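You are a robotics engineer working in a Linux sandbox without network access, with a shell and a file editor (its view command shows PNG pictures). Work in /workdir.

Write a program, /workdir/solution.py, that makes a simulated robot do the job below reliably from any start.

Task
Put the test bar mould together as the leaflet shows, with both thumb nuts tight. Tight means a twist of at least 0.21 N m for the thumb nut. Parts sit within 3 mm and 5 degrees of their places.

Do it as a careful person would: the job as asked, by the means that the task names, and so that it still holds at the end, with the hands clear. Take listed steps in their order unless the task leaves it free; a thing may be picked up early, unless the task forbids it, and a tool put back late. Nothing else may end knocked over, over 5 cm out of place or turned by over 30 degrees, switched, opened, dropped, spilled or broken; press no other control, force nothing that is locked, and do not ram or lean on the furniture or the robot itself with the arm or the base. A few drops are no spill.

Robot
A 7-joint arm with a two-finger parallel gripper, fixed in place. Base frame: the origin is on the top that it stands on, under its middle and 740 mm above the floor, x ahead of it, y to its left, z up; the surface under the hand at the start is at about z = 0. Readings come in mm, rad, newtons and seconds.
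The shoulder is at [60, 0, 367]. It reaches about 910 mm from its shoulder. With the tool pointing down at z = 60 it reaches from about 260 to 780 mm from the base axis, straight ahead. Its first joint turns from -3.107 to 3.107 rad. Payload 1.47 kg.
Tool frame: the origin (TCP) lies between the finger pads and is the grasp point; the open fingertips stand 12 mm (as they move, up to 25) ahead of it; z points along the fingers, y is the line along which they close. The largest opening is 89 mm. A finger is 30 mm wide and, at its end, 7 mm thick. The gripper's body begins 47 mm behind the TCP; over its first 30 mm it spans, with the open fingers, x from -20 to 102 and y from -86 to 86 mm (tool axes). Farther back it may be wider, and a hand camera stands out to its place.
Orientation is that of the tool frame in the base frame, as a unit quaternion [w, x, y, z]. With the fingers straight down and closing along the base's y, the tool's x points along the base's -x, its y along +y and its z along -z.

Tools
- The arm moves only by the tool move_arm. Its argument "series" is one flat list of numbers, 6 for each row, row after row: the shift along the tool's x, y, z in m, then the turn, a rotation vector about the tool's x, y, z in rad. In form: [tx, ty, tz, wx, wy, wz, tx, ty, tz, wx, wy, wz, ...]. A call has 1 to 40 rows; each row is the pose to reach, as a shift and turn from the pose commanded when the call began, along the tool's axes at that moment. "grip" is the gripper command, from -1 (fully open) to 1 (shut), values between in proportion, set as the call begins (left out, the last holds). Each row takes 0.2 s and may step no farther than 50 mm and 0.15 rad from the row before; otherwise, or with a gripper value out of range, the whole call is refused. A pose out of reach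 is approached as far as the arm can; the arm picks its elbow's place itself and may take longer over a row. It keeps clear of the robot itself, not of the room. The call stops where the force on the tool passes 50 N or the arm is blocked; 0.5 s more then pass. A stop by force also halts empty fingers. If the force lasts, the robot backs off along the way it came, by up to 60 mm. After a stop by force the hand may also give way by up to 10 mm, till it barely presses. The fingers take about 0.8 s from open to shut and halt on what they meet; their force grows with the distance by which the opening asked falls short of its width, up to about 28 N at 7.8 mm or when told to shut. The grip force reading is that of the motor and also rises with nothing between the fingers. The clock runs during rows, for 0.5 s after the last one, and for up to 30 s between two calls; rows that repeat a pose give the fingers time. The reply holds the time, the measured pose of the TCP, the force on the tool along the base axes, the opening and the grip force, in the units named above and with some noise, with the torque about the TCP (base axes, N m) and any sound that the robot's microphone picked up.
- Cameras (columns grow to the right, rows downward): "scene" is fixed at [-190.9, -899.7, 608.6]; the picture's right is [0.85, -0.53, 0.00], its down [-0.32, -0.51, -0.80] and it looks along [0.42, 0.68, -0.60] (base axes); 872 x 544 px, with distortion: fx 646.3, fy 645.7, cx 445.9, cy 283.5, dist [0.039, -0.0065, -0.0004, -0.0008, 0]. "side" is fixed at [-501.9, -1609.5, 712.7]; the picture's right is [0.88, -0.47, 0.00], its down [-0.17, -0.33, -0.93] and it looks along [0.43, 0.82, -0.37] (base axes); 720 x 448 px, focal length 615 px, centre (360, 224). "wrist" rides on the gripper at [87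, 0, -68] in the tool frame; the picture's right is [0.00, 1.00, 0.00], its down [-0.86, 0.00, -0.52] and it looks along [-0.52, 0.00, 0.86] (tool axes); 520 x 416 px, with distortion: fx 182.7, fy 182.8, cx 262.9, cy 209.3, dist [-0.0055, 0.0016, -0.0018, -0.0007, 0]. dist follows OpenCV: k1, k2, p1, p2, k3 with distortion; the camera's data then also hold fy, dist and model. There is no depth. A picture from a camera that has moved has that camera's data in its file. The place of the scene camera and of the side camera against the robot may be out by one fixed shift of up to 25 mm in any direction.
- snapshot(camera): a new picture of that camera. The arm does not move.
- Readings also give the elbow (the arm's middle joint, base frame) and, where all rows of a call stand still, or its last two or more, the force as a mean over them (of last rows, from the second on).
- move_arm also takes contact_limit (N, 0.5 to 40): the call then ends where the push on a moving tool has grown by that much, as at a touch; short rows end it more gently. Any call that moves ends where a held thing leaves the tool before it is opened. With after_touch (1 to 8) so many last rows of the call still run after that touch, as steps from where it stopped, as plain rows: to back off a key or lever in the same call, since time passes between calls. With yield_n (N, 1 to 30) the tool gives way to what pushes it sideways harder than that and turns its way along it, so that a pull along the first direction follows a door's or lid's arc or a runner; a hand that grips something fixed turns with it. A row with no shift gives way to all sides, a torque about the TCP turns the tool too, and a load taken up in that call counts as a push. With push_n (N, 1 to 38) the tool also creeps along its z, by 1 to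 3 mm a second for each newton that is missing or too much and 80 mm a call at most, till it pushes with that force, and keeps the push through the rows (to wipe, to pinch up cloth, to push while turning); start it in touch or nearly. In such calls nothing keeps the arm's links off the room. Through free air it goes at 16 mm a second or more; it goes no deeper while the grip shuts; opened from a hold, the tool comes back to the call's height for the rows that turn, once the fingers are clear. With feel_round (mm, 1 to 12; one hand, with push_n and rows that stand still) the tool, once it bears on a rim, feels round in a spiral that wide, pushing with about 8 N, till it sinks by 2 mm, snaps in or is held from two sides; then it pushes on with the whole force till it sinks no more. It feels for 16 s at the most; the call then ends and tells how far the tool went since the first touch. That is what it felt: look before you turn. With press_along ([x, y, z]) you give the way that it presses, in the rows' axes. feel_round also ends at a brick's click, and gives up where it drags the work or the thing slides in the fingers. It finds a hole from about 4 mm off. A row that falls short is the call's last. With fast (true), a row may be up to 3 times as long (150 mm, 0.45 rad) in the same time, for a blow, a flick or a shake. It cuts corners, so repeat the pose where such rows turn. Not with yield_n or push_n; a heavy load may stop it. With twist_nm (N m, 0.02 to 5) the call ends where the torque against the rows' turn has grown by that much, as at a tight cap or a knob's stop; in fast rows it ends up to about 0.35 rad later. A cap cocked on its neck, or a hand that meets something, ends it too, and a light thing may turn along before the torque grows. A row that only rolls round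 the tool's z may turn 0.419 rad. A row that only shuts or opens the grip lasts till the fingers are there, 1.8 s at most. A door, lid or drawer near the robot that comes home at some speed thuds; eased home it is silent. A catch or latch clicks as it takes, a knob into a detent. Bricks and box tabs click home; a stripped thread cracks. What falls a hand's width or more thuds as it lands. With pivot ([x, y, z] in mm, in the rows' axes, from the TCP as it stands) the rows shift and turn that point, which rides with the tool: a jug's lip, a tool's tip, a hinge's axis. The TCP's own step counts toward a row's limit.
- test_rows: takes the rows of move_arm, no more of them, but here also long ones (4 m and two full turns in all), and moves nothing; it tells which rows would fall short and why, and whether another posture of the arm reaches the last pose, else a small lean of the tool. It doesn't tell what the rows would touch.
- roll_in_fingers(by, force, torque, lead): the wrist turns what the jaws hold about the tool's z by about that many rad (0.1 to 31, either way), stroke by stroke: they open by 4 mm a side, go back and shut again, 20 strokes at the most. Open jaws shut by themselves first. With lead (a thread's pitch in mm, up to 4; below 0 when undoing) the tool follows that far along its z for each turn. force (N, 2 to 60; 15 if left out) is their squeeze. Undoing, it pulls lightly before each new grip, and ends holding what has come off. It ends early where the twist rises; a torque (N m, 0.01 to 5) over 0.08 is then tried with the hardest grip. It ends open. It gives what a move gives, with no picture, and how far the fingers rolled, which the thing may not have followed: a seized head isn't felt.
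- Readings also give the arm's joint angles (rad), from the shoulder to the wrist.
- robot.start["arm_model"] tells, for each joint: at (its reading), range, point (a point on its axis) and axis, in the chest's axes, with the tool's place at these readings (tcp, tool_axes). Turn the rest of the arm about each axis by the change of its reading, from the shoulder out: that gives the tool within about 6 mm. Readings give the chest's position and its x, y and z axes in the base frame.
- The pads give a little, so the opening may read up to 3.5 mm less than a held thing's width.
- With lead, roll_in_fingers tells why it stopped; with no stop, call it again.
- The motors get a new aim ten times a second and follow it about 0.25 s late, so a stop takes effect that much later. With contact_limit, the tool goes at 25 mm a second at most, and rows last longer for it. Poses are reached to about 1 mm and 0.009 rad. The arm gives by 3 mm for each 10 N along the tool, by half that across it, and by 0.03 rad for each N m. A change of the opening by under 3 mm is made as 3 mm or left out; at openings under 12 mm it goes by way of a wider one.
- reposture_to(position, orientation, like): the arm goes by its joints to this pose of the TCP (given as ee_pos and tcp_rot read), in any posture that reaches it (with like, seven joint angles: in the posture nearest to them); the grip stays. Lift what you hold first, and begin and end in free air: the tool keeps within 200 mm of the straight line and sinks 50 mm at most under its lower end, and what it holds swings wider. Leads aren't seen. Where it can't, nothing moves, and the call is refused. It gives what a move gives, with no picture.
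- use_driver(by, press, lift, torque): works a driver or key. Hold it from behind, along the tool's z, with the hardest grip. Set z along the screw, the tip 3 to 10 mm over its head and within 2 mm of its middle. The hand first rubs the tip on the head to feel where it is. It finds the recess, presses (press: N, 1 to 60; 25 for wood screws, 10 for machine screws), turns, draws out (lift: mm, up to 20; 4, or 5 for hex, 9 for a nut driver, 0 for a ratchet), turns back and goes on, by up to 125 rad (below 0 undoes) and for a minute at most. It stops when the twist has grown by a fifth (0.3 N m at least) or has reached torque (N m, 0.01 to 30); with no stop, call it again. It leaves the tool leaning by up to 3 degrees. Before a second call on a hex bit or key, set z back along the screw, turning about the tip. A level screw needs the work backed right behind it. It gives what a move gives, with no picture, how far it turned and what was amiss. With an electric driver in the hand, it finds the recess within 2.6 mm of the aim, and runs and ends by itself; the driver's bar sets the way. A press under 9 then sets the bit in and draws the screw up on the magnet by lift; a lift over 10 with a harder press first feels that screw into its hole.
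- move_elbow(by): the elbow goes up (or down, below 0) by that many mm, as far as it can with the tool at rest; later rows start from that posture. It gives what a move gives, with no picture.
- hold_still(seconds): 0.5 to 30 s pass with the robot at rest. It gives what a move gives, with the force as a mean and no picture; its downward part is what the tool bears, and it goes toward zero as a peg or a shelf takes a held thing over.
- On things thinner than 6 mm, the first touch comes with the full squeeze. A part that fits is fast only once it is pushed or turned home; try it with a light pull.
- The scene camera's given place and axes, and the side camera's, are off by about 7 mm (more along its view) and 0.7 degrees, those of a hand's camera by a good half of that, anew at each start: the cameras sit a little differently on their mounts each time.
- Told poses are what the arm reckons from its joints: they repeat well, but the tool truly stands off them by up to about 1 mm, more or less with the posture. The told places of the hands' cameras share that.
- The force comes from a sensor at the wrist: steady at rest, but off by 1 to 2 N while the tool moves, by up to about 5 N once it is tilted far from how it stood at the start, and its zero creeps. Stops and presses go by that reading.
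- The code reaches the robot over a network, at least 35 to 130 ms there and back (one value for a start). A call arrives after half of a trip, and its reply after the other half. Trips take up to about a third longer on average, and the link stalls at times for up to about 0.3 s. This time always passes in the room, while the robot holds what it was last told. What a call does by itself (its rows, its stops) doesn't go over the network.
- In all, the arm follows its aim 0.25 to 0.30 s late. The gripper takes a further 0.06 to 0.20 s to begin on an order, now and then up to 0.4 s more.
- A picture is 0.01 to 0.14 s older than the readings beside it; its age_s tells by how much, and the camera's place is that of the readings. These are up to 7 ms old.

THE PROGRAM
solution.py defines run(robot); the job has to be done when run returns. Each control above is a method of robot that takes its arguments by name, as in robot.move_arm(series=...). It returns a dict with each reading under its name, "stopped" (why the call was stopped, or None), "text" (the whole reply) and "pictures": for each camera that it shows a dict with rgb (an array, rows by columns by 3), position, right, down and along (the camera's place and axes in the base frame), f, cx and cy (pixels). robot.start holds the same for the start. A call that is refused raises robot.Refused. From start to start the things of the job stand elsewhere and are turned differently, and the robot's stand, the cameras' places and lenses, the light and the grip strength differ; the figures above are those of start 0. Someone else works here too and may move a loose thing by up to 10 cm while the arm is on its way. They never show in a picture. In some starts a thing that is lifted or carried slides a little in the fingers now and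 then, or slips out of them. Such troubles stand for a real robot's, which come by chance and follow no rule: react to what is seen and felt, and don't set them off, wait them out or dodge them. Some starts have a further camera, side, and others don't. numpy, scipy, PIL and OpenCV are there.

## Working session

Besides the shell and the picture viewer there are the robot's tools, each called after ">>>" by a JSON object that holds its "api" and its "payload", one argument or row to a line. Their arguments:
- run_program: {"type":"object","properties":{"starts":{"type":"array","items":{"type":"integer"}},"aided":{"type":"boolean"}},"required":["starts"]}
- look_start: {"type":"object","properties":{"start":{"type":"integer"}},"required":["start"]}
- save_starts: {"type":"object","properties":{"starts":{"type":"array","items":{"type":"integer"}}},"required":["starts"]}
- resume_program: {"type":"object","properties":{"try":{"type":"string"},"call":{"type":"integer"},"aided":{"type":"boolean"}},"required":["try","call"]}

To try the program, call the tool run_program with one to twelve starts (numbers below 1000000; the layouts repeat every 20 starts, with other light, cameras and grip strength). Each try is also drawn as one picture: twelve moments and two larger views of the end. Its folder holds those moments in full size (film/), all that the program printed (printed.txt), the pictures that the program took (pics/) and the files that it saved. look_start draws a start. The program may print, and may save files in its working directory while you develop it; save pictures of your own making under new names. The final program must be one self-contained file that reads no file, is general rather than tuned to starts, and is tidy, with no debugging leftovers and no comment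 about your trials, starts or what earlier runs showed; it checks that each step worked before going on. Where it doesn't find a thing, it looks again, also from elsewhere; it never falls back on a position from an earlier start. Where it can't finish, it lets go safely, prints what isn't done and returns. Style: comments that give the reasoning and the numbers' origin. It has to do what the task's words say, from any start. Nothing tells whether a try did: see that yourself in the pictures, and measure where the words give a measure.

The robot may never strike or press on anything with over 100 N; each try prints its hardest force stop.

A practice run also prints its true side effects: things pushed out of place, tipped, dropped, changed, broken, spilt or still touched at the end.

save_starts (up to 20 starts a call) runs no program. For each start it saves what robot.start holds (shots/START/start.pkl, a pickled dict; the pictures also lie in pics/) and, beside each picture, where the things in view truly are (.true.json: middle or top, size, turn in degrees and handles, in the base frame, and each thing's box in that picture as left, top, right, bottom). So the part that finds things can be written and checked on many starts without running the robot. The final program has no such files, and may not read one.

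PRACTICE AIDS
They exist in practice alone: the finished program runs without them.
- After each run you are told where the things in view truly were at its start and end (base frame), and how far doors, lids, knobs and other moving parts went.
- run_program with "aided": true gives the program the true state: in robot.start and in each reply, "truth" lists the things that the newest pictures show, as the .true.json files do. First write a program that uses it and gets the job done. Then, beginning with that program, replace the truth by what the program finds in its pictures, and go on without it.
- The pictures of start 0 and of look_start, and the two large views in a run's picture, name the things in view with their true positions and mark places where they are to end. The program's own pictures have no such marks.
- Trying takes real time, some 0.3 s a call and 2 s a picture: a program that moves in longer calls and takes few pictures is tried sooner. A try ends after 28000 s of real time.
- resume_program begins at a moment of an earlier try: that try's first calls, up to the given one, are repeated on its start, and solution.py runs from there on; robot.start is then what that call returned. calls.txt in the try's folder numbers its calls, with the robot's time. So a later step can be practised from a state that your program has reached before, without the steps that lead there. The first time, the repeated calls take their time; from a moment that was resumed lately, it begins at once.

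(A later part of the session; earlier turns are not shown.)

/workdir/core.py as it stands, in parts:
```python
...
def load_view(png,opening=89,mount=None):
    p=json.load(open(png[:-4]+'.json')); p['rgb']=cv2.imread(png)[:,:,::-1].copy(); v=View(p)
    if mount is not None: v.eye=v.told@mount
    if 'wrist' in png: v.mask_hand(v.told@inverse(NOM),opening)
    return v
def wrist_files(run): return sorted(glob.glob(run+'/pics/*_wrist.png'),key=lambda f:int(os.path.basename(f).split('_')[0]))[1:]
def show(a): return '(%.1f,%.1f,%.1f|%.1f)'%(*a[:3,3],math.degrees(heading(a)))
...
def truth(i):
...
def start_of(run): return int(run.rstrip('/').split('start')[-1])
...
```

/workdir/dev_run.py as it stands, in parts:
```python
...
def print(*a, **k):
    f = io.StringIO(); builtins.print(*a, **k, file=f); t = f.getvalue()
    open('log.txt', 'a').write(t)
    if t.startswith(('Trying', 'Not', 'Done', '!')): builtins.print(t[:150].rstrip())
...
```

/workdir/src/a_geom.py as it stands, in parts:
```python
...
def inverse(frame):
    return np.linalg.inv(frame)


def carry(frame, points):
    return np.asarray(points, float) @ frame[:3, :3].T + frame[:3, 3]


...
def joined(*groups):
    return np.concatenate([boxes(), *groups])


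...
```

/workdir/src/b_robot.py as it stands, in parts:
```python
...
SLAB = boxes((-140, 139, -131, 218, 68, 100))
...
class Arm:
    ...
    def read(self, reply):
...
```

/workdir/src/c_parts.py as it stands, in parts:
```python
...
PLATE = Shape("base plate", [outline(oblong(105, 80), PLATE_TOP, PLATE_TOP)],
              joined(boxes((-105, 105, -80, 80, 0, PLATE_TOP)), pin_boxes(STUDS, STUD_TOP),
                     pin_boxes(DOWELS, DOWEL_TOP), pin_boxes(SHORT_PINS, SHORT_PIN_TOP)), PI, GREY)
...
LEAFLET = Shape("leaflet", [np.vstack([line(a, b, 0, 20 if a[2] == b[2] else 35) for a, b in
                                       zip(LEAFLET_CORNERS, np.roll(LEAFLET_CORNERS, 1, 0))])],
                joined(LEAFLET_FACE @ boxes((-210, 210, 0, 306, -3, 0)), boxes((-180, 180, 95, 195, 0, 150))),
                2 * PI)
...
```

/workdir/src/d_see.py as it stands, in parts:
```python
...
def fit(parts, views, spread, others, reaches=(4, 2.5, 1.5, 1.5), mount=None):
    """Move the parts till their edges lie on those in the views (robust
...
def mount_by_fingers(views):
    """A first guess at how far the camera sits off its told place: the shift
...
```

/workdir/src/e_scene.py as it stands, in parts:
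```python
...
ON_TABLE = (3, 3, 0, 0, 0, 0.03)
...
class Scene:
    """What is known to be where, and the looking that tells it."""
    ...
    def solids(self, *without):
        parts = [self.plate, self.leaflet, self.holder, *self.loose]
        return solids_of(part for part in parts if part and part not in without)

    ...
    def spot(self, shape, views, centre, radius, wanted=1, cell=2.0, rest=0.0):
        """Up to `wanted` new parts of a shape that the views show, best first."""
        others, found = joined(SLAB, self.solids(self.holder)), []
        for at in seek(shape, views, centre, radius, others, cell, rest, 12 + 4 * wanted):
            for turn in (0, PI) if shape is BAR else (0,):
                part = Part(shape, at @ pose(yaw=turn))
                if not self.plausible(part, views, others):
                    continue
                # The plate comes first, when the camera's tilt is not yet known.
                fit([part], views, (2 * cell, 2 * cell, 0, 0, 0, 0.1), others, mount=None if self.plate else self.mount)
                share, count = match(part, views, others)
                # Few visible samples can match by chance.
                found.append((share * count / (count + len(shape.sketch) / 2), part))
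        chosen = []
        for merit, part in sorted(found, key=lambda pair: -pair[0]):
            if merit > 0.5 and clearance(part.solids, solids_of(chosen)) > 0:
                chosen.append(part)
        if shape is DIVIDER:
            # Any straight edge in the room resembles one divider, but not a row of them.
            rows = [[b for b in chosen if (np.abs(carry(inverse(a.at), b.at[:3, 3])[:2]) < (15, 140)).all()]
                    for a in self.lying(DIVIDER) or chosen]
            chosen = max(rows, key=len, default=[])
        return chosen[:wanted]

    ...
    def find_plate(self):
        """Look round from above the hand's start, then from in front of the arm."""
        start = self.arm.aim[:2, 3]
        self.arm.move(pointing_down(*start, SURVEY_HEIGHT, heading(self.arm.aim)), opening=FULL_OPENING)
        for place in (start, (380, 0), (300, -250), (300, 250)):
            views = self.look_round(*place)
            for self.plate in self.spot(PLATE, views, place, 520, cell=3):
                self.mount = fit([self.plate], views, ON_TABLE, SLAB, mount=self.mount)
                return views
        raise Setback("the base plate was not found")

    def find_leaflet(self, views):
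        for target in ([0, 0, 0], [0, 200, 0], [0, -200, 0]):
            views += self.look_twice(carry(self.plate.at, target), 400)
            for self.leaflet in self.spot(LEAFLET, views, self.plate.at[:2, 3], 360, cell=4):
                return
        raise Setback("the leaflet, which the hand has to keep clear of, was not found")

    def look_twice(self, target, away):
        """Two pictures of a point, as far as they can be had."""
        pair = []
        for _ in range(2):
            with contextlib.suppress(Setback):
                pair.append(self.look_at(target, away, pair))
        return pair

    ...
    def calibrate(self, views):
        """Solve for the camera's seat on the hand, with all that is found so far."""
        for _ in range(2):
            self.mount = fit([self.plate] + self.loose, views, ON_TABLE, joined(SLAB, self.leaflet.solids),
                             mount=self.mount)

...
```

View /workdir/v/a.png

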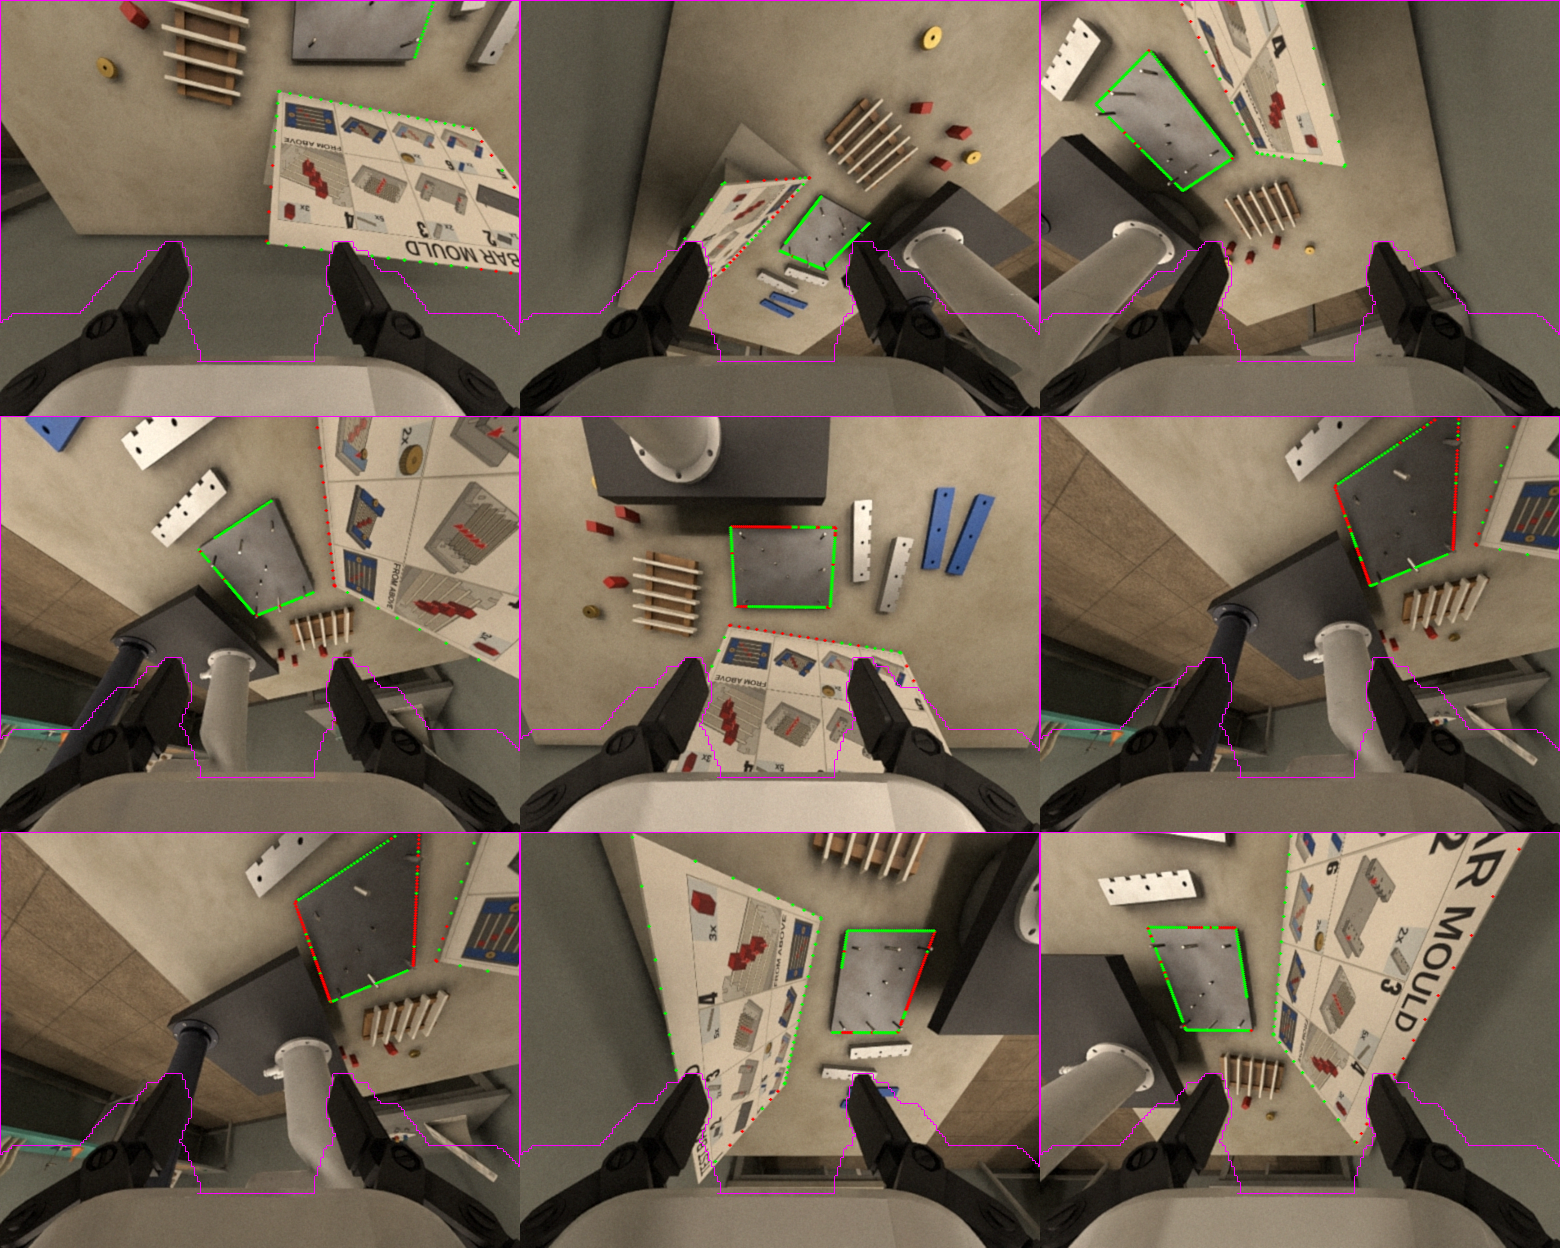

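```bash
cd /workdir; python3 - <<'E'
s=open('src/e_scene.py').read()
s=s.replace('''                # The plate comes first, when the camera's tilt is not yet known.
                fit([part], views, (2 * cell, 2 * cell, 0, 0, 0, 0.1), others, mount=None if self.plate else self.mount)''','''                # Plate and leaflet come first, when the camera's tilt is not yet well known.
                fit([part], views, (2 * cell, 2 * cell, 0, 0, 0, 0.1), others, mount=None if self.leaflet else self.mount)''')
s=s.replace('''                self.mount = fit([self.plate], views, ON_TABLE, SLAB, mount=self.mount)
                return views''','''                self.calibrate(views)
                return views''')
s=s.replace('''            views += self.look_twice(carry(self.plate.at, target), 400)
''','''            views += self.look_twice(carry(self.plate.at, target), 400)
            self.calibrate(views)
''')
s=s.replace('''            self.mount = fit([self.plate] + self.loose, views, ON_TABLE, joined(SLAB, self.leaflet.solids),
                             mount=self.mount)''','''            self.mount = fit([self.plate] + self.loose, views, ON_TABLE,
                             joined(SLAB, self.solids(self.plate, self.holder, *self.loose)), mount=self.mount)''')
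s=s.replace('''        chosen = []
        for merit''','''        if shape in (PLATE, LEAFLET): print(shape.name, [('%.2f' % m, show(p.at)) for m, p in sorted(found, key=lambda pair: -pair[0])[:2]])  #dev
        chosen = []
        for merit''')
open('src/e_scene.py','w').write(s)
E
cat > t22.py <<'E'
from core import *
import sys
for run in sys.argv[1:]:
  sc=Scene(None,None); F=wrist_files(run)
  m0=mount_by_fingers([load_view(f) for f in F[:3]]); V=[load_view(f,89,m0) for f in F[:5]]
  print(run,end=' ')
  sc.mount=m0; sc.plate=sc.spot(PLATE,V[:3],V[0].tool[:2,3],520,1,3)[0]; sc.calibrate(V[:3]); sc.calibrate(V)
  tp,tl,P=truth(start_of(run))
  L=sc.spot(LEAFLET,V,sc.plate.at[:2,3],360,1,4); print('   ->',L and tl and show(inverse(tl.at)@L[0].at),show(inverse(tp.at)@sc.plate.at))
E
ls -d runs/02[0-7]*| tr '\n' ' '; python3 t22.py runs/027_start1 runs/027_start7 runs/027_start14 runs/027_start4 runs/025_start5 runs/023_start8 runs/023_start17 runs/021_start13 runs/022_start0
```

```text
runs/020_start7 runs/021_start13 runs/022_start0 runs/023_start17 runs/023_start5 runs/023_start7 runs/023_start8 runs/024_start8 runs/025_start14 runs/025_start4 runs/025_start5 runs/025_start7 runs/026_start5 runs/027_start1 runs/027_start14 runs/027_start4 runs/027_start7 runs/027_start1 base plate [('0.83', '(236.8,148.8,-0.0|90.0)'), ('0.62', '(237.9,175.1,-0.0|90.0)')]
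leaflet [('0.80', '(396.3,231.2,0.0|-98.7)'), ('0.54', '(383.0,132.4,0.0|-99.4)')]
   -> (2.1,-1.0,0.0|0.3) (1.2,-2.4,-0.0|-179.9)
runs/027_start7 base plate [('0.90', '(241.3,51.3,-0.0|89.8)'), ('0.62', '(225.1,25.5,-0.0|-0.1)')]
leaflet [('0.80', '(419.7,-73.1,0.0|-90.8)'), ('0.60', '(420.8,-4.8,0.0|-90.9)')]
   -> (-0.3,2.2,0.0|0.2) (-1.5,-0.6,-0.0|-179.9)
runs/027_start14 base plate [('0.86', '(238.2,-50.4,-0.0|90.0)'), ('0.49', '(237.2,-71.9,-0.0|90.2)')]
leaflet [('0.77', '(375.1,-164.5,0.0|-94.3)'), ('0.60', '(371.4,-253.5,0.0|-93.8)')]
   -> (-0.8,0.3,0.0|-0.3) (1.0,-0.4,-0.0|-179.9)
runs/027_start4 base plate [('0.76', '(243.1,-148.4,-0.0|89.7)'), ('0.47', '(243.9,-114.8,-0.0|89.8)')]
leaflet [('0.77', '(468.2,-129.8,0.0|-90.2)'), ('0.74', '(468.2,-138.7,0.0|-90.3)')]
   -> (-5.2,3.7,0.0|-0.2) (-0.3,0.8,-0.0|-180.0)
runs/025_start5 base plate [('0.75', '(548.7,-242.8,-0.0|0.6)'), ('0.59', '(504.4,-566.9,-0.0|1.6)')]
leaflet [('0.61', '(626.4,-491.6,0.0|-178.5)'), ('0.43', '(529.1,-329.1,-0.0|-179.7)')]
   -> None (0.3,1.4,-0.0|-179.8)
runs/023_start8 base plate [('0.83', '(384.9,-40.7,-0.0|134.9)'), ('0.56', '(366.8,-20.6,-0.0|135.1)')]
leaflet [('0.63', '(631.3,69.5,-0.0|-40.3)'), ('0.56', '(220.3,-404.4,-0.0|135.5)')]
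   -> None (-0.5,1.1,0.0|-179.5)
runs/023_start17 base plate [('0.86', '(239.4,149.1,-0.0|90.4)'), ('0.46', '(243.3,207.4,0.0|90.0)')]
leaflet [('0.77', '(400.3,114.6,0.0|-80.6)'), ('0.54', '(413.7,35.4,0.0|-80.5)')]
   -> (0.3,0.5,0.0|0.4) (1.2,-1.2,-0.0|-179.8)Traceback (most recent call last):
  File "/workdir/t22.py", line 5, in <module>
    m0=mount_by_fingers([load_view(f) for f in F[:3]]); V=[load_view(f,89,m0) for f in F[:5]]
  File "/workdir/src/d_see.py", line 247, in mount_by_fingers
    view = views[0]
           ~~~~~^^^
IndexError: list index out of range
```

```bash
cd /workdir; ls; wc -l src/*.py; cat build.sh; cat dev_run.py; cat src/a_geom.py
```

```text
__pycache__
ba0.npy
ba0.py
ba1.py
ba2.py
bak
base1.py
build.sh
cam.py
core.py
dev_run.py
dev_survey.py
dev_x.py
fake.py
kin.py
lib0.py
mont.py
o1.txt
o2.txt
pics
pidx.py
runs
shots
solution.py
src
start0
t1.pkl
t1.py
t10.py
t11.py
t12.py
t13.py
t14.py
t15.py
t16.py
t17.py
t18.py
t19.py
t2.py
t20.py
t21.py
t22.py
t3.py
t4.py
t5.py
t6.py
t7.py
t8.py
t9.py
tab.py
v
  145 src/a_geom.py
  325 src/b_robot.py
  145 src/c_parts.py
  257 src/d_see.py
  267 src/e_scene.py
  139 src/f_plan.py
  382 src/g_job.py
 1660 total
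#!/bin/bash
# usage: build.sh [-r TRY TIME] [extra dev files]   development build
R=""; if [ "$1" == "-r" ]; then R=$2; T=$3; shift 3; fi
cat src/[a-y]_*.py dev_run.py > solution.py
if [ -n "$R" ]; then python3 - "$R" "$T" >> solution.py <<'P'
import sys,base64,pickle,glob,numpy as np
r=glob.glob('runs/%s*'%sys.argv[1])[0]
print('STATE = %r'%base64.b64encode(open('%s/state_%s.pkl'%(r,sys.argv[2]),'rb').read()))
print('RANGE = %r'%np.array(pickle.load(open('shots/0/start.pkl','rb'))['arm_model']['range']).tolist())
print(r,[l.strip() for l in open(r+'/calls.txt') if abs(float(l.split()[1])-float(sys.argv[2]))<0.11],file=sys.stderr)
P
fi
[ $# -gt 0 ] && cat "$@" >> solution.py; python3 -m py_compile solution.py && wc -l solution.py

import pickle, base64
STATE = None; TAG = ''
import builtins, io
def print(*a, **k):
    f = io.StringIO(); builtins.print(*a, **k, file=f); t = f.getvalue()
    open('log.txt', 'a').write(t)
    if t.startswith(('Trying', 'Not', 'Done', '!')): builtins.print(t[:150].rstrip())
class Counted:
    refs = 0
    def __init__(s, r): s.r, s.start, s.Refused, s.time, s.truth = r, r.start, r.Refused, r.start['time_s'], {}; s.last = r.start
    def __getattr__(s, n):
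        def f(**k):
            try: out = getattr(s.r, n)(**k)
            except s.Refused as e:
                s.refs += 1; s.refs < 8 and print('REF', *([np.round(k['position']), np.round(k['like'], 1), np.round(s.last['joint angles'], 1)] if 'like' in k else [n, str(e)[:200]])); raise
            s.time = out.get('time_s', s.time); s.last = out if 'joint angles' in out else s.last
            return out
        return f
SH = {s.name: s for s in (PLATE, BAR, STRAP, DIVIDER, BLOCK, NUT, HOLDER, LEAFLET)}
def dump(job, tag=''):
    sc = job.scene; d = lambda p: p and (p.shape.name, p.at)
    pickle.dump(dict(m=sc.mount, t=sc.told_mount, one=[d(p) for p in (sc.plate, sc.leaflet, sc.holder, job.held)], loose=[d(p) for p in sc.loose],
                     placed=[(k.name, a) for k, a in sc.placed], aim=job.arm.aim, fp=sc.first_places, hold=job.hold, tag=tag, plan=job.plan and tuple(job.plan)[1:]), open('state_%.1f.pkl' % job.robot.time, 'wb'))
    print('== %s @%.1f' % (tag, job.robot.time), job.robot.refs or ''); job.robot.refs = 0
def restore(job):
    s = pickle.loads(base64.b64decode(STATE)); sc = job.scene; u = lambda p: p and Part(SH[p[0]], p[1])
    sc.mount, sc.told_mount, job.arm.aim, job.hold = s['m'], s['t'], s['aim'], s['hold']
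    sc.plate, sc.leaflet, sc.holder, job.held = map(u, s['one']); sc.loose = [u(p) for p in s['loose']]; [sc.place(SH[k], a) for k, a in s['placed']]
    global TAG; TAG = s.get('tag', ''); job.note_hold(job.held, job.hold); job.plan = s.get('plan') and Plan(job.held, *s['plan'])
    job.grasp = job.hold; sc.survey = lambda: None; sc.first_places = s.get('fp', []); sc.last_seen = sc.plate.at[:3, 3]
_Job = Job
def Job(robot):
    if STATE: robot.start.setdefault('arm_model', {'range': RANGE})
    job = _Job(Counted(robot))
    if STATE: restore(job)
    return job
"""Put the test bar mould together in the leaflet's order: end bars, dividers,
stop blocks, clamp straps, thumb nuts.

Every part is found in the hand camera's pictures by fitting its known edges.
Before a part goes in, it and the mould are measured in one picture, so the
errors of arm and camera cancel; it is then lowered under a force limit.
Lengths are in mm, angles in rad, poses are 4 x 4 matrices in the base frame.
"""
import collections
import contextlib
import copy
import heapq
import itertools
import math

import cv2
import numpy as np
from scipy.spatial.distance import cdist
from scipy.spatial.transform import Rotation

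PI = math.pi


class Setback(Exception):
    """A step did not work; it can be tried again after a new look."""


# ------------------------------------------------------------------ geometry

def pose(x=0.0, y=0.0, z=0.0, yaw=0.0):
    c, s = math.cos(yaw), math.sin(yaw)
    return np.array([[c, -s, 0, x], [s, c, 0, y], [0, 0, 1, z], [0, 0, 0, 1.0]])


def twist(six):
    """The pose of a shift (first three) and a rotation vector (last three)."""
    out = np.eye(4)
    out[:3, :3] = Rotation.from_rotvec(six[3:]).as_matrix()
    out[:3, 3] = six[:3]
    return out


def untwist(frame):
    return np.r_[frame[:3, 3], Rotation.from_matrix(frame[:3, :3]).as_rotvec()]


def inverse(frame):
    return np.linalg.inv(frame)


def carry(frame, points):
    return np.asarray(points, float) @ frame[:3, :3].T + frame[:3, 3]


def shifted(frame, x=0.0, y=0.0, z=0.0):
    return pose(x, y, z) @ frame


def heading(frame):
    return math.atan2(frame[1, 0], frame[0, 0])


def levelled(frame):
    return pose(*frame[:3, 3], heading(frame))


def distance(a, b):
    return float(np.linalg.norm(a[:3, 3] - b[:3, 3]))


def angle_between(a, b):
    return float(np.linalg.norm(untwist(inverse(a) @ b)[3:]))


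def blend(a, b, share):
    return a @ twist(untwist(inverse(a) @ b) * share)


def steps_through(poses, length, turn):
    """The poses after the first, with more between them, at most a length and a turn apart."""
    out = []
    for a, b in zip(poses, poses[1:]):
        count = max(1, math.ceil(max(distance(a, b) / length, angle_between(a, b) / turn)))
        out += [blend(a, b, k / count) for k in range(1, count + 1)]
    return out


def pointing_down(x, y, z, yaw, pitch=0.0):
    """Tool pose with the camera towards yaw; pitch above 0 raises the camera
    and swings the fingertips to its side."""
    return pose(x, y, z, yaw) @ np.diag([1.0, -1, -1, 1]) @ twist([0, 0, 0, 0, pitch, 0])


def boxes(*spans):
    """Boxes (x0, x1, y0, y1, z0, z1) as matrices that map the cube [-1, 1]^3
    onto them, so that `frame @ boxes` moves them."""
    spans = np.array(spans, float).reshape(-1, 3, 2)
    out = np.tile(np.eye(4), (len(spans), 1, 1))
    out[:, range(3), range(3)] = np.abs(spans[..., 1] - spans[..., 0]) / 2
    out[:, :3, 3] = spans.mean(2)
    return out


def joined(*groups):
    return np.concatenate([boxes(), *groups])


def clearance(first, second, enough=30.0):
    """The least gap between two sets of boxes, by separating axes."""
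    offset = first[:, None, :3, 3] - second[None, :, :3, 3]
    size_a, size_b = (np.linalg.norm(g[:, :3, :3], axis=(1, 2)) for g in (first, second))
    i, j = np.nonzero(np.linalg.norm(offset, axis=2) < size_a[:, None] + size_b + enough)
    if not len(i):
        return enough
    a, b = first[i, :3, :3].transpose(0, 2, 1), second[j, :3, :3].transpose(0, 2, 1)
    axes = np.concatenate([a, b, np.cross(a[:, :, None], b[:, None]).reshape(-1, 9, 3) + 1e-9], 1)
    axes /= np.linalg.norm(axes, axis=2, keepdims=True)
    reach = np.abs(axes @ np.concatenate([a, b], 1).transpose(0, 2, 1)).sum(2)
    gaps = np.abs(axes @ offset[i, j][..., None])[..., 0] - reach
    return min(enough, float(gaps.max(1).min()))


def hidden(eye, points, solids, spare=1.5):
    """Which points lie behind a box; the last `spare` mm of a sight line are
    left out, so that a box does not hide its own visible edges."""
    if not len(solids) or not len(points):
        return np.zeros(len(points), bool)
    if len(points) > 2000:  # in pieces, to spare memory
        return np.concatenate([hidden(eye, points[k:k + 2000], solids, spare) for k in range(0, len(points), 2000)])
    to_cube = np.linalg.inv(solids)
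    sight = points - eye
    start = (to_cube[:, :3, :3] @ eye + to_cube[:, :3, 3])[..., None]
    way = to_cube[:, :3, :3] @ sight.T + 1e-12
    low, high = (-0.995 - start) / way, (0.995 - start) / way
    enter, leave = np.minimum(low, high).max(1), np.maximum(low, high).min(1)
    return ((enter < leave) & (leave > 0) & (enter < 1 - spare / np.linalg.norm(sight, axis=1))).any(0)


def lowest(solids):
    return float((solids[:, 2, 3] - np.abs(solids[:, 2, :3]).sum(1)).min())



def show(a): return '(%.1f,%.1f,%.1f|%.1f)' % (*a[:3, 3], math.degrees(heading(a)))  #dev
def six(a): return '[%.2f %.2f %.2f|%.3f %.3f %.3f]' % tuple(untwist(a))  #dev
```

```bash
cd /workdir; cat src/b_robot.py
```

```text
# ----------------------------------------------------------------- the robot

SHOULDER = np.array([60.0, 0.0, 367.0])
# Link lengths as robot.start["arm_model"] gives them: shoulder to elbow, elbow
# to wrist, wrist to TCP, each in the frame of the joint before it.
UPPER_ARM = np.array([52.5, 0.0, 293.0])
FOREARM = np.array([-77.5, 0.0, 342.5])
WRIST_TO_TCP = np.array([-76.0, 0.0, 247.0])
# The stand's slab overhangs the table, and a post rises from its back corner.
SLAB = boxes((-140, 139, -131, 218, 68, 100))
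POST_AT = np.array([-105.0, 185.0])
FULL_OPENING = 89.0


def tip_ahead(opening):
    """How far the fingertips stand ahead of the TCP: they swing on 55 mm links,
    from 12 mm when fully open to 25 mm."""
    return math.sqrt(55 ** 2 - (opening / 2 - 9) ** 2) - 30.0


def hand_boxes(opening):
    """The gripper's outline in the tool frame, as test_rows reckons with it."""
    half, tip = opening / 2, tip_ahead(opening)
    spans = [(-24, 24, -52, 52, -72, -47), (-38, 38, -53, 53, -160, -72),    # body
             (-56, -38, -18, 18, -128, -72), (-48, 48, -48, 48, -295, -160),  # back box, wrist
             (68, 109, -16, 16, -105, -60), (38, 90, -8, 8, -130, -85)]       # camera, stalk
    for side in (-1, 1):
        spans += [(-15, 15, side * half, side * (half + 8), tip - 7, tip),
                  (-15, 15, side * half, side * (half + 13), -10, tip - 7),
                  (-15, 15, side * half, side * (half + 21), -20, -10),
                  (-17, 17, side * half * 0.8, side * (40 + 0.27 * opening), -30, -20),
                  (-17, 17, side * half * 0.6, side * (55 + 0.38 * opening), -100, -30)]
    return boxes(*spans)


def stand_boxes(tool):
    """The slab, and the arm's round column as a box that faces the tool."""
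    towards = math.atan2(tool[1, 3], tool[0, 3] - SHOULDER[0])
    return joined(SLAB, pose(*SHOULDER[:2], 0, towards) @ boxes((-60, 66, -52, 52, 100, 440)))


def about(axis, angles):
    """Rotation matrices about y (axis 1) or z (axis 2) for an array of angles."""
    angles = np.asarray(angles, float)
    i, j = (axis + 1) % 3, (axis + 2) % 3
    out = np.zeros(angles.shape + (3, 3))
    out[..., axis, axis] = 1
    out[..., i, i] = out[..., j, j] = np.cos(angles)
    out[..., j, i] = np.sin(angles)
    out[..., i, j] = -np.sin(angles)
    return out


def forward(q):
    """Tool poses and elbow places for rows of joint angles."""
    upper = about(2, q[:, 0]) @ about(1, q[:, 1]) @ about(2, q[:, 2])
    fore = upper @ about(1, q[:, 3])
    wrist = fore @ about(2, q[:, 4]) @ about(1, q[:, 5])
    elbow = SHOULDER + upper @ UPPER_ARM
    tool = np.tile(np.eye(4), (len(q), 1, 1))
    tool[:, :3, :3] = wrist @ about(2, q[:, 6] + PI)
    tool[:, :3, 3] = elbow + fore @ FOREARM + wrist @ WRIST_TO_TCP
    return tool, elbow


def postures(tool, limits):
    """All postures that reach a tool pose, and a cost for each. The last joint
    is the free one: given its angle, the other six follow in closed form."""
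    q7 = np.arange(limits[6, 0], limits[6, 1], 0.02)
    wrist = tool[:3, :3] @ about(2, -q7 - PI)
    span = tool[:3, 3] - wrist @ WRIST_TO_TCP - SHOULDER
    upper_len, fore_len = np.linalg.norm(UPPER_ARM), np.linalg.norm(FOREARM)
    bend = ((span ** 2).sum(1) - upper_len ** 2 - fore_len ** 2) / (2 * upper_len * fore_len)
    q4 = np.arccos(np.clip(bend, -1, 1)) + math.acos(UPPER_ARM @ FOREARM / (upper_len * fore_len))
    in_fore = about(1, -q4) @ UPPER_ARM + FOREARM
    in_wrist = np.einsum('nij,ni->nj', wrist, span)
    sine = -in_wrist[:, 1] / in_fore[:, 0]
    real = (np.abs(bend) < 1) & (np.abs(sine) < 1)
    found = []
    for q5 in (np.arcsin(np.clip(sine, -1, 1)), PI - np.arcsin(np.clip(sine, -1, 1))):
        q6 = (np.arctan2(in_fore[:, 0] * np.cos(q5), in_fore[:, 2])
              - np.arctan2(in_wrist[:, 0], in_wrist[:, 2]))
        upper = wrist @ about(1, -q6) @ about(2, -q5) @ about(1, -q4)
        for sign in (1, -1):
            found.append(np.c_[np.arctan2(sign * upper[:, 1, 2], sign * upper[:, 0, 2]),
                               sign * np.arccos(np.clip(upper[:, 2, 2], -1, 1)),
                               np.arctan2(sign * upper[:, 2, 1], -sign * upper[:, 2, 0]),
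                               q4, q5, q6, q7][real])
    q = (np.concatenate(found) + PI) % (2 * PI) - PI
    room = np.minimum(q - limits[:, 0], limits[:, 1] - q)
    q, room = q[room.min(1) > 0.045], room[room.min(1) > 0.045]
    elbow = forward(q)[1]
    bulge = SHOULDER + 75 * np.c_[-np.sin(q[:, 0]), np.cos(q[:, 0]), np.zeros(len(q))]
    housing = carry(tool, [(0, 0, z) for z in (-130, -210, -290)])
    to_housing = np.linalg.norm(bulge[:, None] - housing, axis=2).min(1)
    # Wanted: room in every joint, little twist, the shoulder's bulge away from the
    # wrist, and the elbow high, clear of the post and not swung back (a wall may be near).
    cost = (np.maximum(0, 1 - room / [0.3, 0.3, 0.3, 0.15, 0.3, 0.3, 0.35]) ** 2 @ [3, 3, 3, 10, 3, 3, 3]
            + 0.5 * q[:, 2] ** 2 + 0.08 * q[:, 4] ** 2 + (np.maximum(0, 180 - to_housing) / 22) ** 2
            + (np.maximum(0, 430 - elbow[:, 2]) / 70) ** 2
            + (np.maximum(0, 190 - np.linalg.norm(elbow[:, :2] - POST_AT, axis=1)) / 40) ** 2
            + 3 * np.maximum(0, -q[:, 1] - 0.5) ** 2 + 4 * np.maximum(0, 0.45 - q[:, 3]) + 1.5 * (q[:, 5] < 0))
    usable = cost < cost.min(initial=math.inf) + 15
    return q[usable], cost[usable]


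def postures_along(tools, limits):
    """The postures for the first of some tool poses, each with the highest cost that
    it meets in going straight on through the others. On a straight line the robot
    moves its joints as little as it can, so each step leads to the nearest posture."""
    first, cost = postures(tools[0], limits)
    q = first
    for tool in steps_through(tools, 28, 0.4):
        further, strain = postures(tool, limits)
        if not len(further) or not len(first):
            return first[:0], cost[:0]
        leaps = cdist(q, further)
        nearest = leaps.argmin(1)
        # A leap means a singular posture or a joint at its end.
        q, cost = further[nearest], np.maximum(cost, strain[nearest] + (np.maximum(0, leaps.min(1) - 0.45) / 0.18) ** 2)
    return first, cost


def sweep(start, end):
    return np.linspace(start, end, int(np.abs(end - start).max() / 0.08) + 3)


def keeps_clear(tools, carried, obstacles):
    """Whether a path of tool poses keeps `carried` (boxes in the tool frame) 8 mm
    off everything, or as far as at its ends, without tipping it much further."""
    gaps = [clearance(tool @ carried, joined(obstacles, stand_boxes(tool)), 9) for tool in tools]
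    lean = np.arccos(np.clip(-tools[:, 2, 2], -1, 1))
    return min(gaps) > min(8, gaps[0] - 1, gaps[-1] - 1) and lean.max() < max(lean[0], lean[-1]) + 0.75


class Arm:
    """Moves in the base frame. `aim` is the pose last commanded, `tool` the one read,
    `load` the boxes of what is held, in the tool frame. `shunned` lists postures
    from which the arm could not go on."""

    def __init__(self, robot):
        self.robot = robot
        self.limits = np.array(robot.start["arm_model"]["range"], float)
        self.read(robot.start)
        self.aim, self.load, self.shunned = self.tool, boxes(), []

    def read(self, reply):
        self.tool = np.eye(4)
        self.tool[:3, :3] = Rotation.from_quat(np.roll(reply["tcp_rot"], -1)).as_matrix()
        self.tool[:3, 3] = reply["ee_pos"]
        self.joints = np.array(reply["joint angles"], float)
        self.force = np.array(reply["force"], float)
        self.torque = np.array(reply["torque"], float)
        self.opening = reply["finger_gap"]
        self.stopped = reply["stopped"]
        self.text = reply["text"]  #dev

    def carried(self):
        return joined(hand_boxes(self.opening), self.load)

    def series(self, rows):
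        units = [1e-3, 1e-3, 1e-3, 1, 1, 1]
        return [float(v) for row in rows for v in untwist(inverse(self.aim) @ row) * units]

    def move(self, *goals, step=30.0, turn=0.13, opening=None, **options):
        """Straight lines through the goals, a step or a turn every 0.2 s; True if
        nothing stopped the call."""
        rows = steps_through([self.aim, *goals], step, turn)
        if opening is not None:
            options["grip"] = float(np.clip(1 - 2 * opening / FULL_OPENING, -1, 1))
        # A call's rows are turns from its start, which have to keep under half a turn.
        most = min(36, int(3.1 / turn))
        while rows:
            now, rows = rows[:most], rows[most:]
            self.read(self.robot.move_arm(series=self.series(now), **options))
            if self.stopped:
                self.aim = self.aim_after_stop(now[-1])
                return False
            self.aim = now[-1]
            # A row that falls short ends the call without a stop.
            if distance(self.aim, self.tool) > 6 or angle_between(self.aim, self.tool) > 0.05:
                print('SHORT', self.joints.round(2), self.text[self.text.find('elbow') + 27:][:150])  #dev
                self.aim = self.tool
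                self.shunned.append(self.joints)
                raise Setback("the arm fell short of a pose")
        return True

    def aim_after_stop(self, goal):
        way = goal[:3, 3] - self.aim[:3, 3]
        if "row's line" not in self.stopped or np.linalg.norm(way) < 0.01:
            return self.tool
        return blend(self.aim, goal, way @ (self.tool[:3, 3] - self.aim[:3, 3]) / (way @ way))

    def grip(self, opening):
        self.move(self.aim, opening=opening)

    def feel(self, radius, push):
        """Press straight down and feel round for a hole."""
        self.read(self.robot.move_arm(series=[0.0] * 18, push_n=push, feel_round=radius,
                                      press_along=(-self.aim[2, :3]).tolist()))
        self.aim = self.tool

    def strain(self, *tools):
        """The cost of the best posture for going straight through some poses;
        infinite if one is out of reach."""
        return postures_along(tools, self.limits)[1].min(initial=math.inf)

    def verdict(self, *goals):
        return self.robot.test_rows(series=self.series(goals))["text"]

    def can_move(self, *goals):
        """The robot's own word on whether it gets there in straight lines."""
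        return "every row is in reach" in self.verdict(*goals)

    def allows(self, tool):
        """Its word on whether some posture holds this pose clear of itself."""
        verdict = self.verdict(tool)
        return "every row is in reach" in verdict or "another posture" in verdict

    def choices(self, line):
        """The postures to begin a line of poses with, and their costs."""
        q, cost = postures_along(line, self.limits)
        for joints in self.shunned:
            cost[np.abs(q - joints)[:, :6].max(1) < 0.6] += 6
        return q, cost

    def sweeps(self, start, line, like, obstacles):
        """Postures to begin a line with whose joint sweep from `start` is clear,
        best first; with `like`, those near that posture."""
        q, cost = self.choices(line)
        for other, weight in ((start, 0.06), (start if like is None else like, 0.03 if like is None else 0.6)):
            cost = cost + weight * ((q - other) ** 2 * [1, 1, 1, 1, 1, 1, 0.3]).sum(1)
        limit = cost.min(initial=math.inf) + 4
        for _ in range(4):
            if not (cost < limit).any():
                return
            best = q[cost.argmin()]
            if keeps_clear(forward(sweep(start, best))[0], self.carried(), obstacles):
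                yield best
            cost[np.abs(q - best).max(1) < 0.9] = math.inf

    def routes(self, line):
        """Routes to the start of a line, as lists of (line, posture to be like), the
        shortest first. Close to its column the arm is folded tight and can't turn the
        wrist over, so the longer ones leave in the present posture and come back in the last."""
        q, cost = self.choices(line)
        if not len(q):
            return
        ends, first, last = [self.aim, line[0]], self.joints, q[cost.argmin()]
        radius = [math.hypot(*(t[:2, 3] - SHOULDER[:2])) for t in ends]
        bearing = [math.atan2(t[1, 3], t[0, 3] - SHOULDER[0]) for t in ends]
        yield [(line, None)]
        for lift, least in ((25, 260), (70, 320), (70, 0), (130, 290), (230, 330)):
            way = []
            for share in (0, 0.5, 1):
                point = blend(*ends, share)
                r, b = max(least, np.interp(share, [0, 1], radius)), np.interp(share, [0, 1], bearing)
                point[:3, 3] = SHOULDER[0] + r * math.cos(b), r * math.sin(b), point[2, 3] + lift
                way.append([point])
            out, middle, back, end = zip(way + [line], (first, None, last, last))
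            yield from ([back, end], [out, (line, None)], [out, back, end], [out, middle, back, end])

    def travel(self, obstacles, goal, *onward):
        """Go through free air, and arrive in a posture from which the arm can go
        straight on through the onward poses."""
        line = [goal, *onward]
        q, cost = self.choices(line)
        # A short way is gone straight, if the present posture is about as good as any.
        near = (len(q) and distance(self.aim, goal) < 60 and angle_between(self.aim, goal) < 0.2
                and cost[np.linalg.norm(q - self.joints, axis=1).argmin()] < cost.min() + 2)
        arrived = near and self.slide(goal, obstacles)
        for _ in range(5):
            if not (arrived or self.take_route(line, obstacles)):
                break
            if not onward or self.can_move(*onward):
                return
            print('SHUN', self.joints.round(1), self.verdict(*onward)[30:130])  #dev
            self.shunned.append(self.joints)
            arrived = False
        print('joints', self.joints.round(2))  #dev
        raise Setback("no clear way to %s" % goal[:3, 3].round())

    def take_route(self, line, obstacles):
        for route in self.routes(line):
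            joints = self.joints
            for leg, like in route:
                joints = None if joints is None else next(self.sweeps(joints, leg, like, obstacles), None)
            if joints is not None and all(self.hop(leg, like, obstacles) for leg, like in route):
                return True
        return False

    def hop(self, line, like, obstacles):
        """Go by the joints where that works, since it resets the posture."""
        start = self.joints
        for posture in self.sweeps(start, line, like, obstacles):
            with contextlib.suppress(self.robot.Refused):
                self.follow(sweep(start, posture))
                return True
            if self.joints is not start:
                return False
        return 1 < distance(self.aim, line[0]) < 150 and self.slide(line[0], obstacles)

    def slide(self, goal, obstacles):
        """Go in a straight line if that is clear and the robot says that it can."""
        line = np.array([blend(self.aim, goal, share) for share in np.linspace(0, 1, 9)])
        return keeps_clear(line, self.carried(), obstacles) and self.can_move(goal) and self.move(goal)

    def follow(self, path):
        """Go along a sweep in pieces, so that the robot keeps to the way that was
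        checked. With a load, it takes no piece that tips the tool by over 0.35 rad."""
        tools = forward(path)[0]
        tipping = np.linalg.norm(np.diff(tools[:, 2, :3], axis=0), axis=1)
        progress = np.cumsum(np.maximum(tipping / 0.3, np.abs(path[1] - path[0]).max() / 2.0))
        count = math.ceil(progress[-1])
        for k in [*np.searchsorted(progress, progress[-1] * np.arange(1, count) / count) + 1, -1]:
            self.go(tools[k], path[k])

    def go(self, goal, posture):
        turn = np.roll(Rotation.from_matrix(goal[:3, :3]).as_quat(), 1)
        self.read(self.robot.reposture_to(position=goal[:3, 3].tolist(), orientation=turn.tolist(),
                                          like=posture.tolist()))
        self.aim = self.tool if self.stopped else goal
        if self.stopped:
            raise Setback("stopped on the way: %s" % self.stopped)
```

```bash
cd /workdir; cat src/c_parts.py
```

```text
# ----------------------------------------------------------------- the parts
# Sizes were measured in the hand camera's pictures. A part's frame has its
# origin in the middle of its underside and x along its length.

PLATE_TOP = 18.0
BAR_HEIGHT = 22.0
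STUD_X = 77.0
DOWEL_Y = 62.0
SLOT_PITCH = 26.0
SHORT_PINS = ((40.0, -39.0), (15.0, -13.0), (-10.0, 13.0))
STUD_TOP, DOWEL_TOP, SHORT_PIN_TOP = 65.0, 53.0, 32.0
STRAP_TOP = 50.0
# A nut slips over its stud till it is this far above the strap; there its M6 thread begins.
THREAD_LENGTH, THREAD_PITCH = 6.0, 1.0
HOLDER_FLOOR = 11.5


def line(start, end, depth=0.0, spacing=4.0):
    """Edge samples, as rows of place, direction and the depth of the side face below."""
    start, way = np.array(start, float), np.subtract(end, start, dtype=float)
    length = np.linalg.norm(way)
    count = max(2, round(length / spacing))
    margin = min(2.0, length * 0.36) / length
    shares = np.linspace(margin, 1 - margin, count)[:, None]
    return np.c_[start + shares * way, np.tile(way / length, (count, 1)), np.full(count, depth)]


def ring(x, y, z, radius, count=14, depth=0.0):
    a = np.arange(count) * 2 * PI / count
    return np.c_[x + radius * np.cos(a), y + radius * np.sin(a), np.full(count, z),
                 -np.sin(a), np.cos(a), np.zeros(count), np.full(count, depth)]


def outline(corners, z, depth, spacing=4.0):
    """The edges of a top face, counter-clockwise, so that outside is to their right."""
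    return np.vstack([line((*a, z), (*b, z), depth, spacing)
                      for a, b in zip(corners, corners[1:] + corners[:1])])


def oblong(x, y):
    return [(-x, -y), (x, -y), (x, y), (-x, y)]


def uprights(x, y, low, high, spacing=4.0):
    return np.vstack([line((*c, low), (*c, high), 0, spacing) for c in oblong(x, y)])


def three_holes(z, radius):
    return np.vstack([ring(x, 0, z, radius) for x in (-DOWEL_Y, 0, DOWEL_Y)])


class Shape:
    """A kind of thing. edges: what to see (the first group is searched for).
    solids: boxes to avoid. period: the turn after which it is the same again.
    colour: ranges for tint(). width, opening: the fingers on it and round it.
    depths, offsets: where they may take it, below its top and off its middle."""

    def __init__(self, name, edges, solids, period, colour=None, width=0.0, opening=0.0, depths=(), offsets=()):
        self.name, self.edges, self.solids, self.period = name, np.vstack(edges), solids, period
        self.sketch = edges[0][::1 + len(edges[0]) // 80]
        self.colour, self.width, self.opening, self.depths = colour, width, opening, depths
        self.offsets = [0] + [sign * offset for offset in offsets for sign in (1, -1)]
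        self.length, self.height = 2 * solids[0, 0, 0], solids[0, 2, 3] + solids[0, 2, 2]


def assembled(parts):
    """The plate as one shape with the (shape, seat) parts that are in place. Only
    bars and straps sit snugly enough for their edges to tell where it is."""
    mould = copy.copy(PLATE)
    for shape, seat in parts:
        mould.solids = joined(mould.solids, seat @ shape.solids)
        if shape in (BAR, STRAP):
            rows = shape.edges
            mould.edges = np.vstack([mould.edges, np.c_[carry(seat, rows[:, :3]), rows[:, 3:6] @ seat[:3, :3].T, rows[:, 6]]])
    return mould


def slotted_outline():
    corners = [(-74.8, -17), (74.8, -17), (74.8, 16.3)]
    for x in np.arange(2, -3, -1) * SLOT_PITCH:
        corners += [(x + 4.2, 16.3), (x + 4.2, 11), (x - 4.2, 11), (x - 4.2, 16.3)]
    return corners + [(-74.8, 16.3)]


def pin_boxes(places, top):
    return boxes(*[(x - 3, x + 3, y - 3, y + 3, PLATE_TOP, top) for x, y in places])


STUDS = [(x, 0) for x in (-STUD_X, STUD_X)]
DOWELS = list(itertools.product((-STUD_X, STUD_X), (-DOWEL_Y, DOWEL_Y)))
# Against the beige table, steel and the cream dividers are a little blue.
GREY, CREAM = ((-0.14, 0.03), (0.04, 0.25)), ((-0.14, 0.05), (0.0, 0.2))
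BLUE, RED, BRASS = ((-2, -0.2), (0.3, 2)), ((0.45, 3), (-0.4, 0.3)), ((-0.08, 0.3), (-1.2, -0.2))
PLATE = Shape("base plate", [outline(oblong(105, 80), PLATE_TOP, PLATE_TOP)],
              joined(boxes((-105, 105, -80, 80, 0, PLATE_TOP)), pin_boxes(STUDS, STUD_TOP),
                     pin_boxes(DOWELS, DOWEL_TOP), pin_boxes(SHORT_PINS, SHORT_PIN_TOP)), PI, GREY)
BAR = Shape("end bar", [outline(slotted_outline(), BAR_HEIGHT, BAR_HEIGHT), three_holes(BAR_HEIGHT, 3.5)],
            boxes((-74.8, 74.8, -17, 16.3, 0, BAR_HEIGHT)), 2 * PI, GREY, 34, 46, (18, 12), (8, 16, 26, 40))
STRAP = Shape("clamp strap", [outline(oblong(74.8, 17), 10, 10), three_holes(10, 3.7)],
              boxes((-74.8, 74.8, -17, 17, 0, 10)), PI, BLUE, 34, 46, (8.3,), (8, 16, 26, 40, 55))
DIVIDER = Shape("divider", [outline(oblong(65, 2.9), 22, 22), uprights(65, 2.9, 5, 22, 6),
                            line((-65, -2, 0), (-65, 2, 0)), line((65, -2, 0), (65, 2, 0))],
                boxes((-65, 65, -2.9, 2.9, 0, 22)), PI, CREAM, 6, 15, (12, 7), (7, 21, 32, 45, 56))
BLOCK = Shape("stop block", [outline(oblong(9, 9), 38, 38, 3), outline(oblong(9, 9), 0, 0, 3), uprights(9, 9, 0, 38)],
              boxes((-9, 9, -9, 9, 0, 38)), PI / 2, RED, 18, 30, (13.5, 9, 28), (4, 7))
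NUT = Shape("thumb nut", [ring(0, 0, 18, 13.5, 28, 12), ring(0, 0, 18, 3.2)],
            boxes((-12, 12, -12, 12, 0, 18)), PI / 6, BRASS, 27, 40, (12, 16))
HOLDER = Shape("divider holder", [outline(oblong(50, 85), 19, 19)], boxes((-50, 50, -85, 85, 0, 19)), PI)
# The leaflet is a 420 x 306 mm card that leans back at 60 degrees on a 193 mm
# foot; its origin is in the middle of its lower edge, y away from the reader.
LEAFLET_FACE = twist([0, 0, 0, PI / 3, 0, 0])
LEAFLET_CORNERS = carry(LEAFLET_FACE, [(-210, 0, 0), (210, 0, 0), (210, 306, 0), (-210, 306, 0)])
LEAFLET = Shape("leaflet", [np.vstack([line(a, b, 0, 20 if a[2] == b[2] else 35) for a, b in
                                       zip(LEAFLET_CORNERS, np.roll(LEAFLET_CORNERS, 1, 0))])],
                joined(LEAFLET_FACE @ boxes((-210, 210, 0, 306, -3, 0)), boxes((-180, 180, 95, 195, 0, 150))),
                2 * PI)


class Part:
    """A thing at a pose; `home` is where it was found."""

    def __init__(self, shape, at):
        self.shape, self.at, self.home = shape, at, at

    @property
    def solids(self):
        return self.at @ self.shape.solids


def solids_of(parts):
    return joined(*[part.solids for part in parts])


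def seats():
    """The leaflet's steps: each shape with its seats in the plate's frame. The
    bars' slots (their +y side) face the middle."""
    ends = [(STUD_X, PI / 2), (-STUD_X, -PI / 2)]
    on_bars = PLATE_TOP + BAR_HEIGHT
    return [(BAR, [pose(x, 0, PLATE_TOP, yaw) for x, yaw in ends]),
            (DIVIDER, [pose(0, k * SLOT_PITCH, PLATE_TOP) for k in range(-2, 3)]),
            (BLOCK, [pose(x, y, PLATE_TOP) for x, y in SHORT_PINS]),
            (STRAP, [pose(x, 0, on_bars, yaw) for x, yaw in ends]),
            (NUT, [pose(x, 0, STRAP_TOP) for x, _ in ends])]
```

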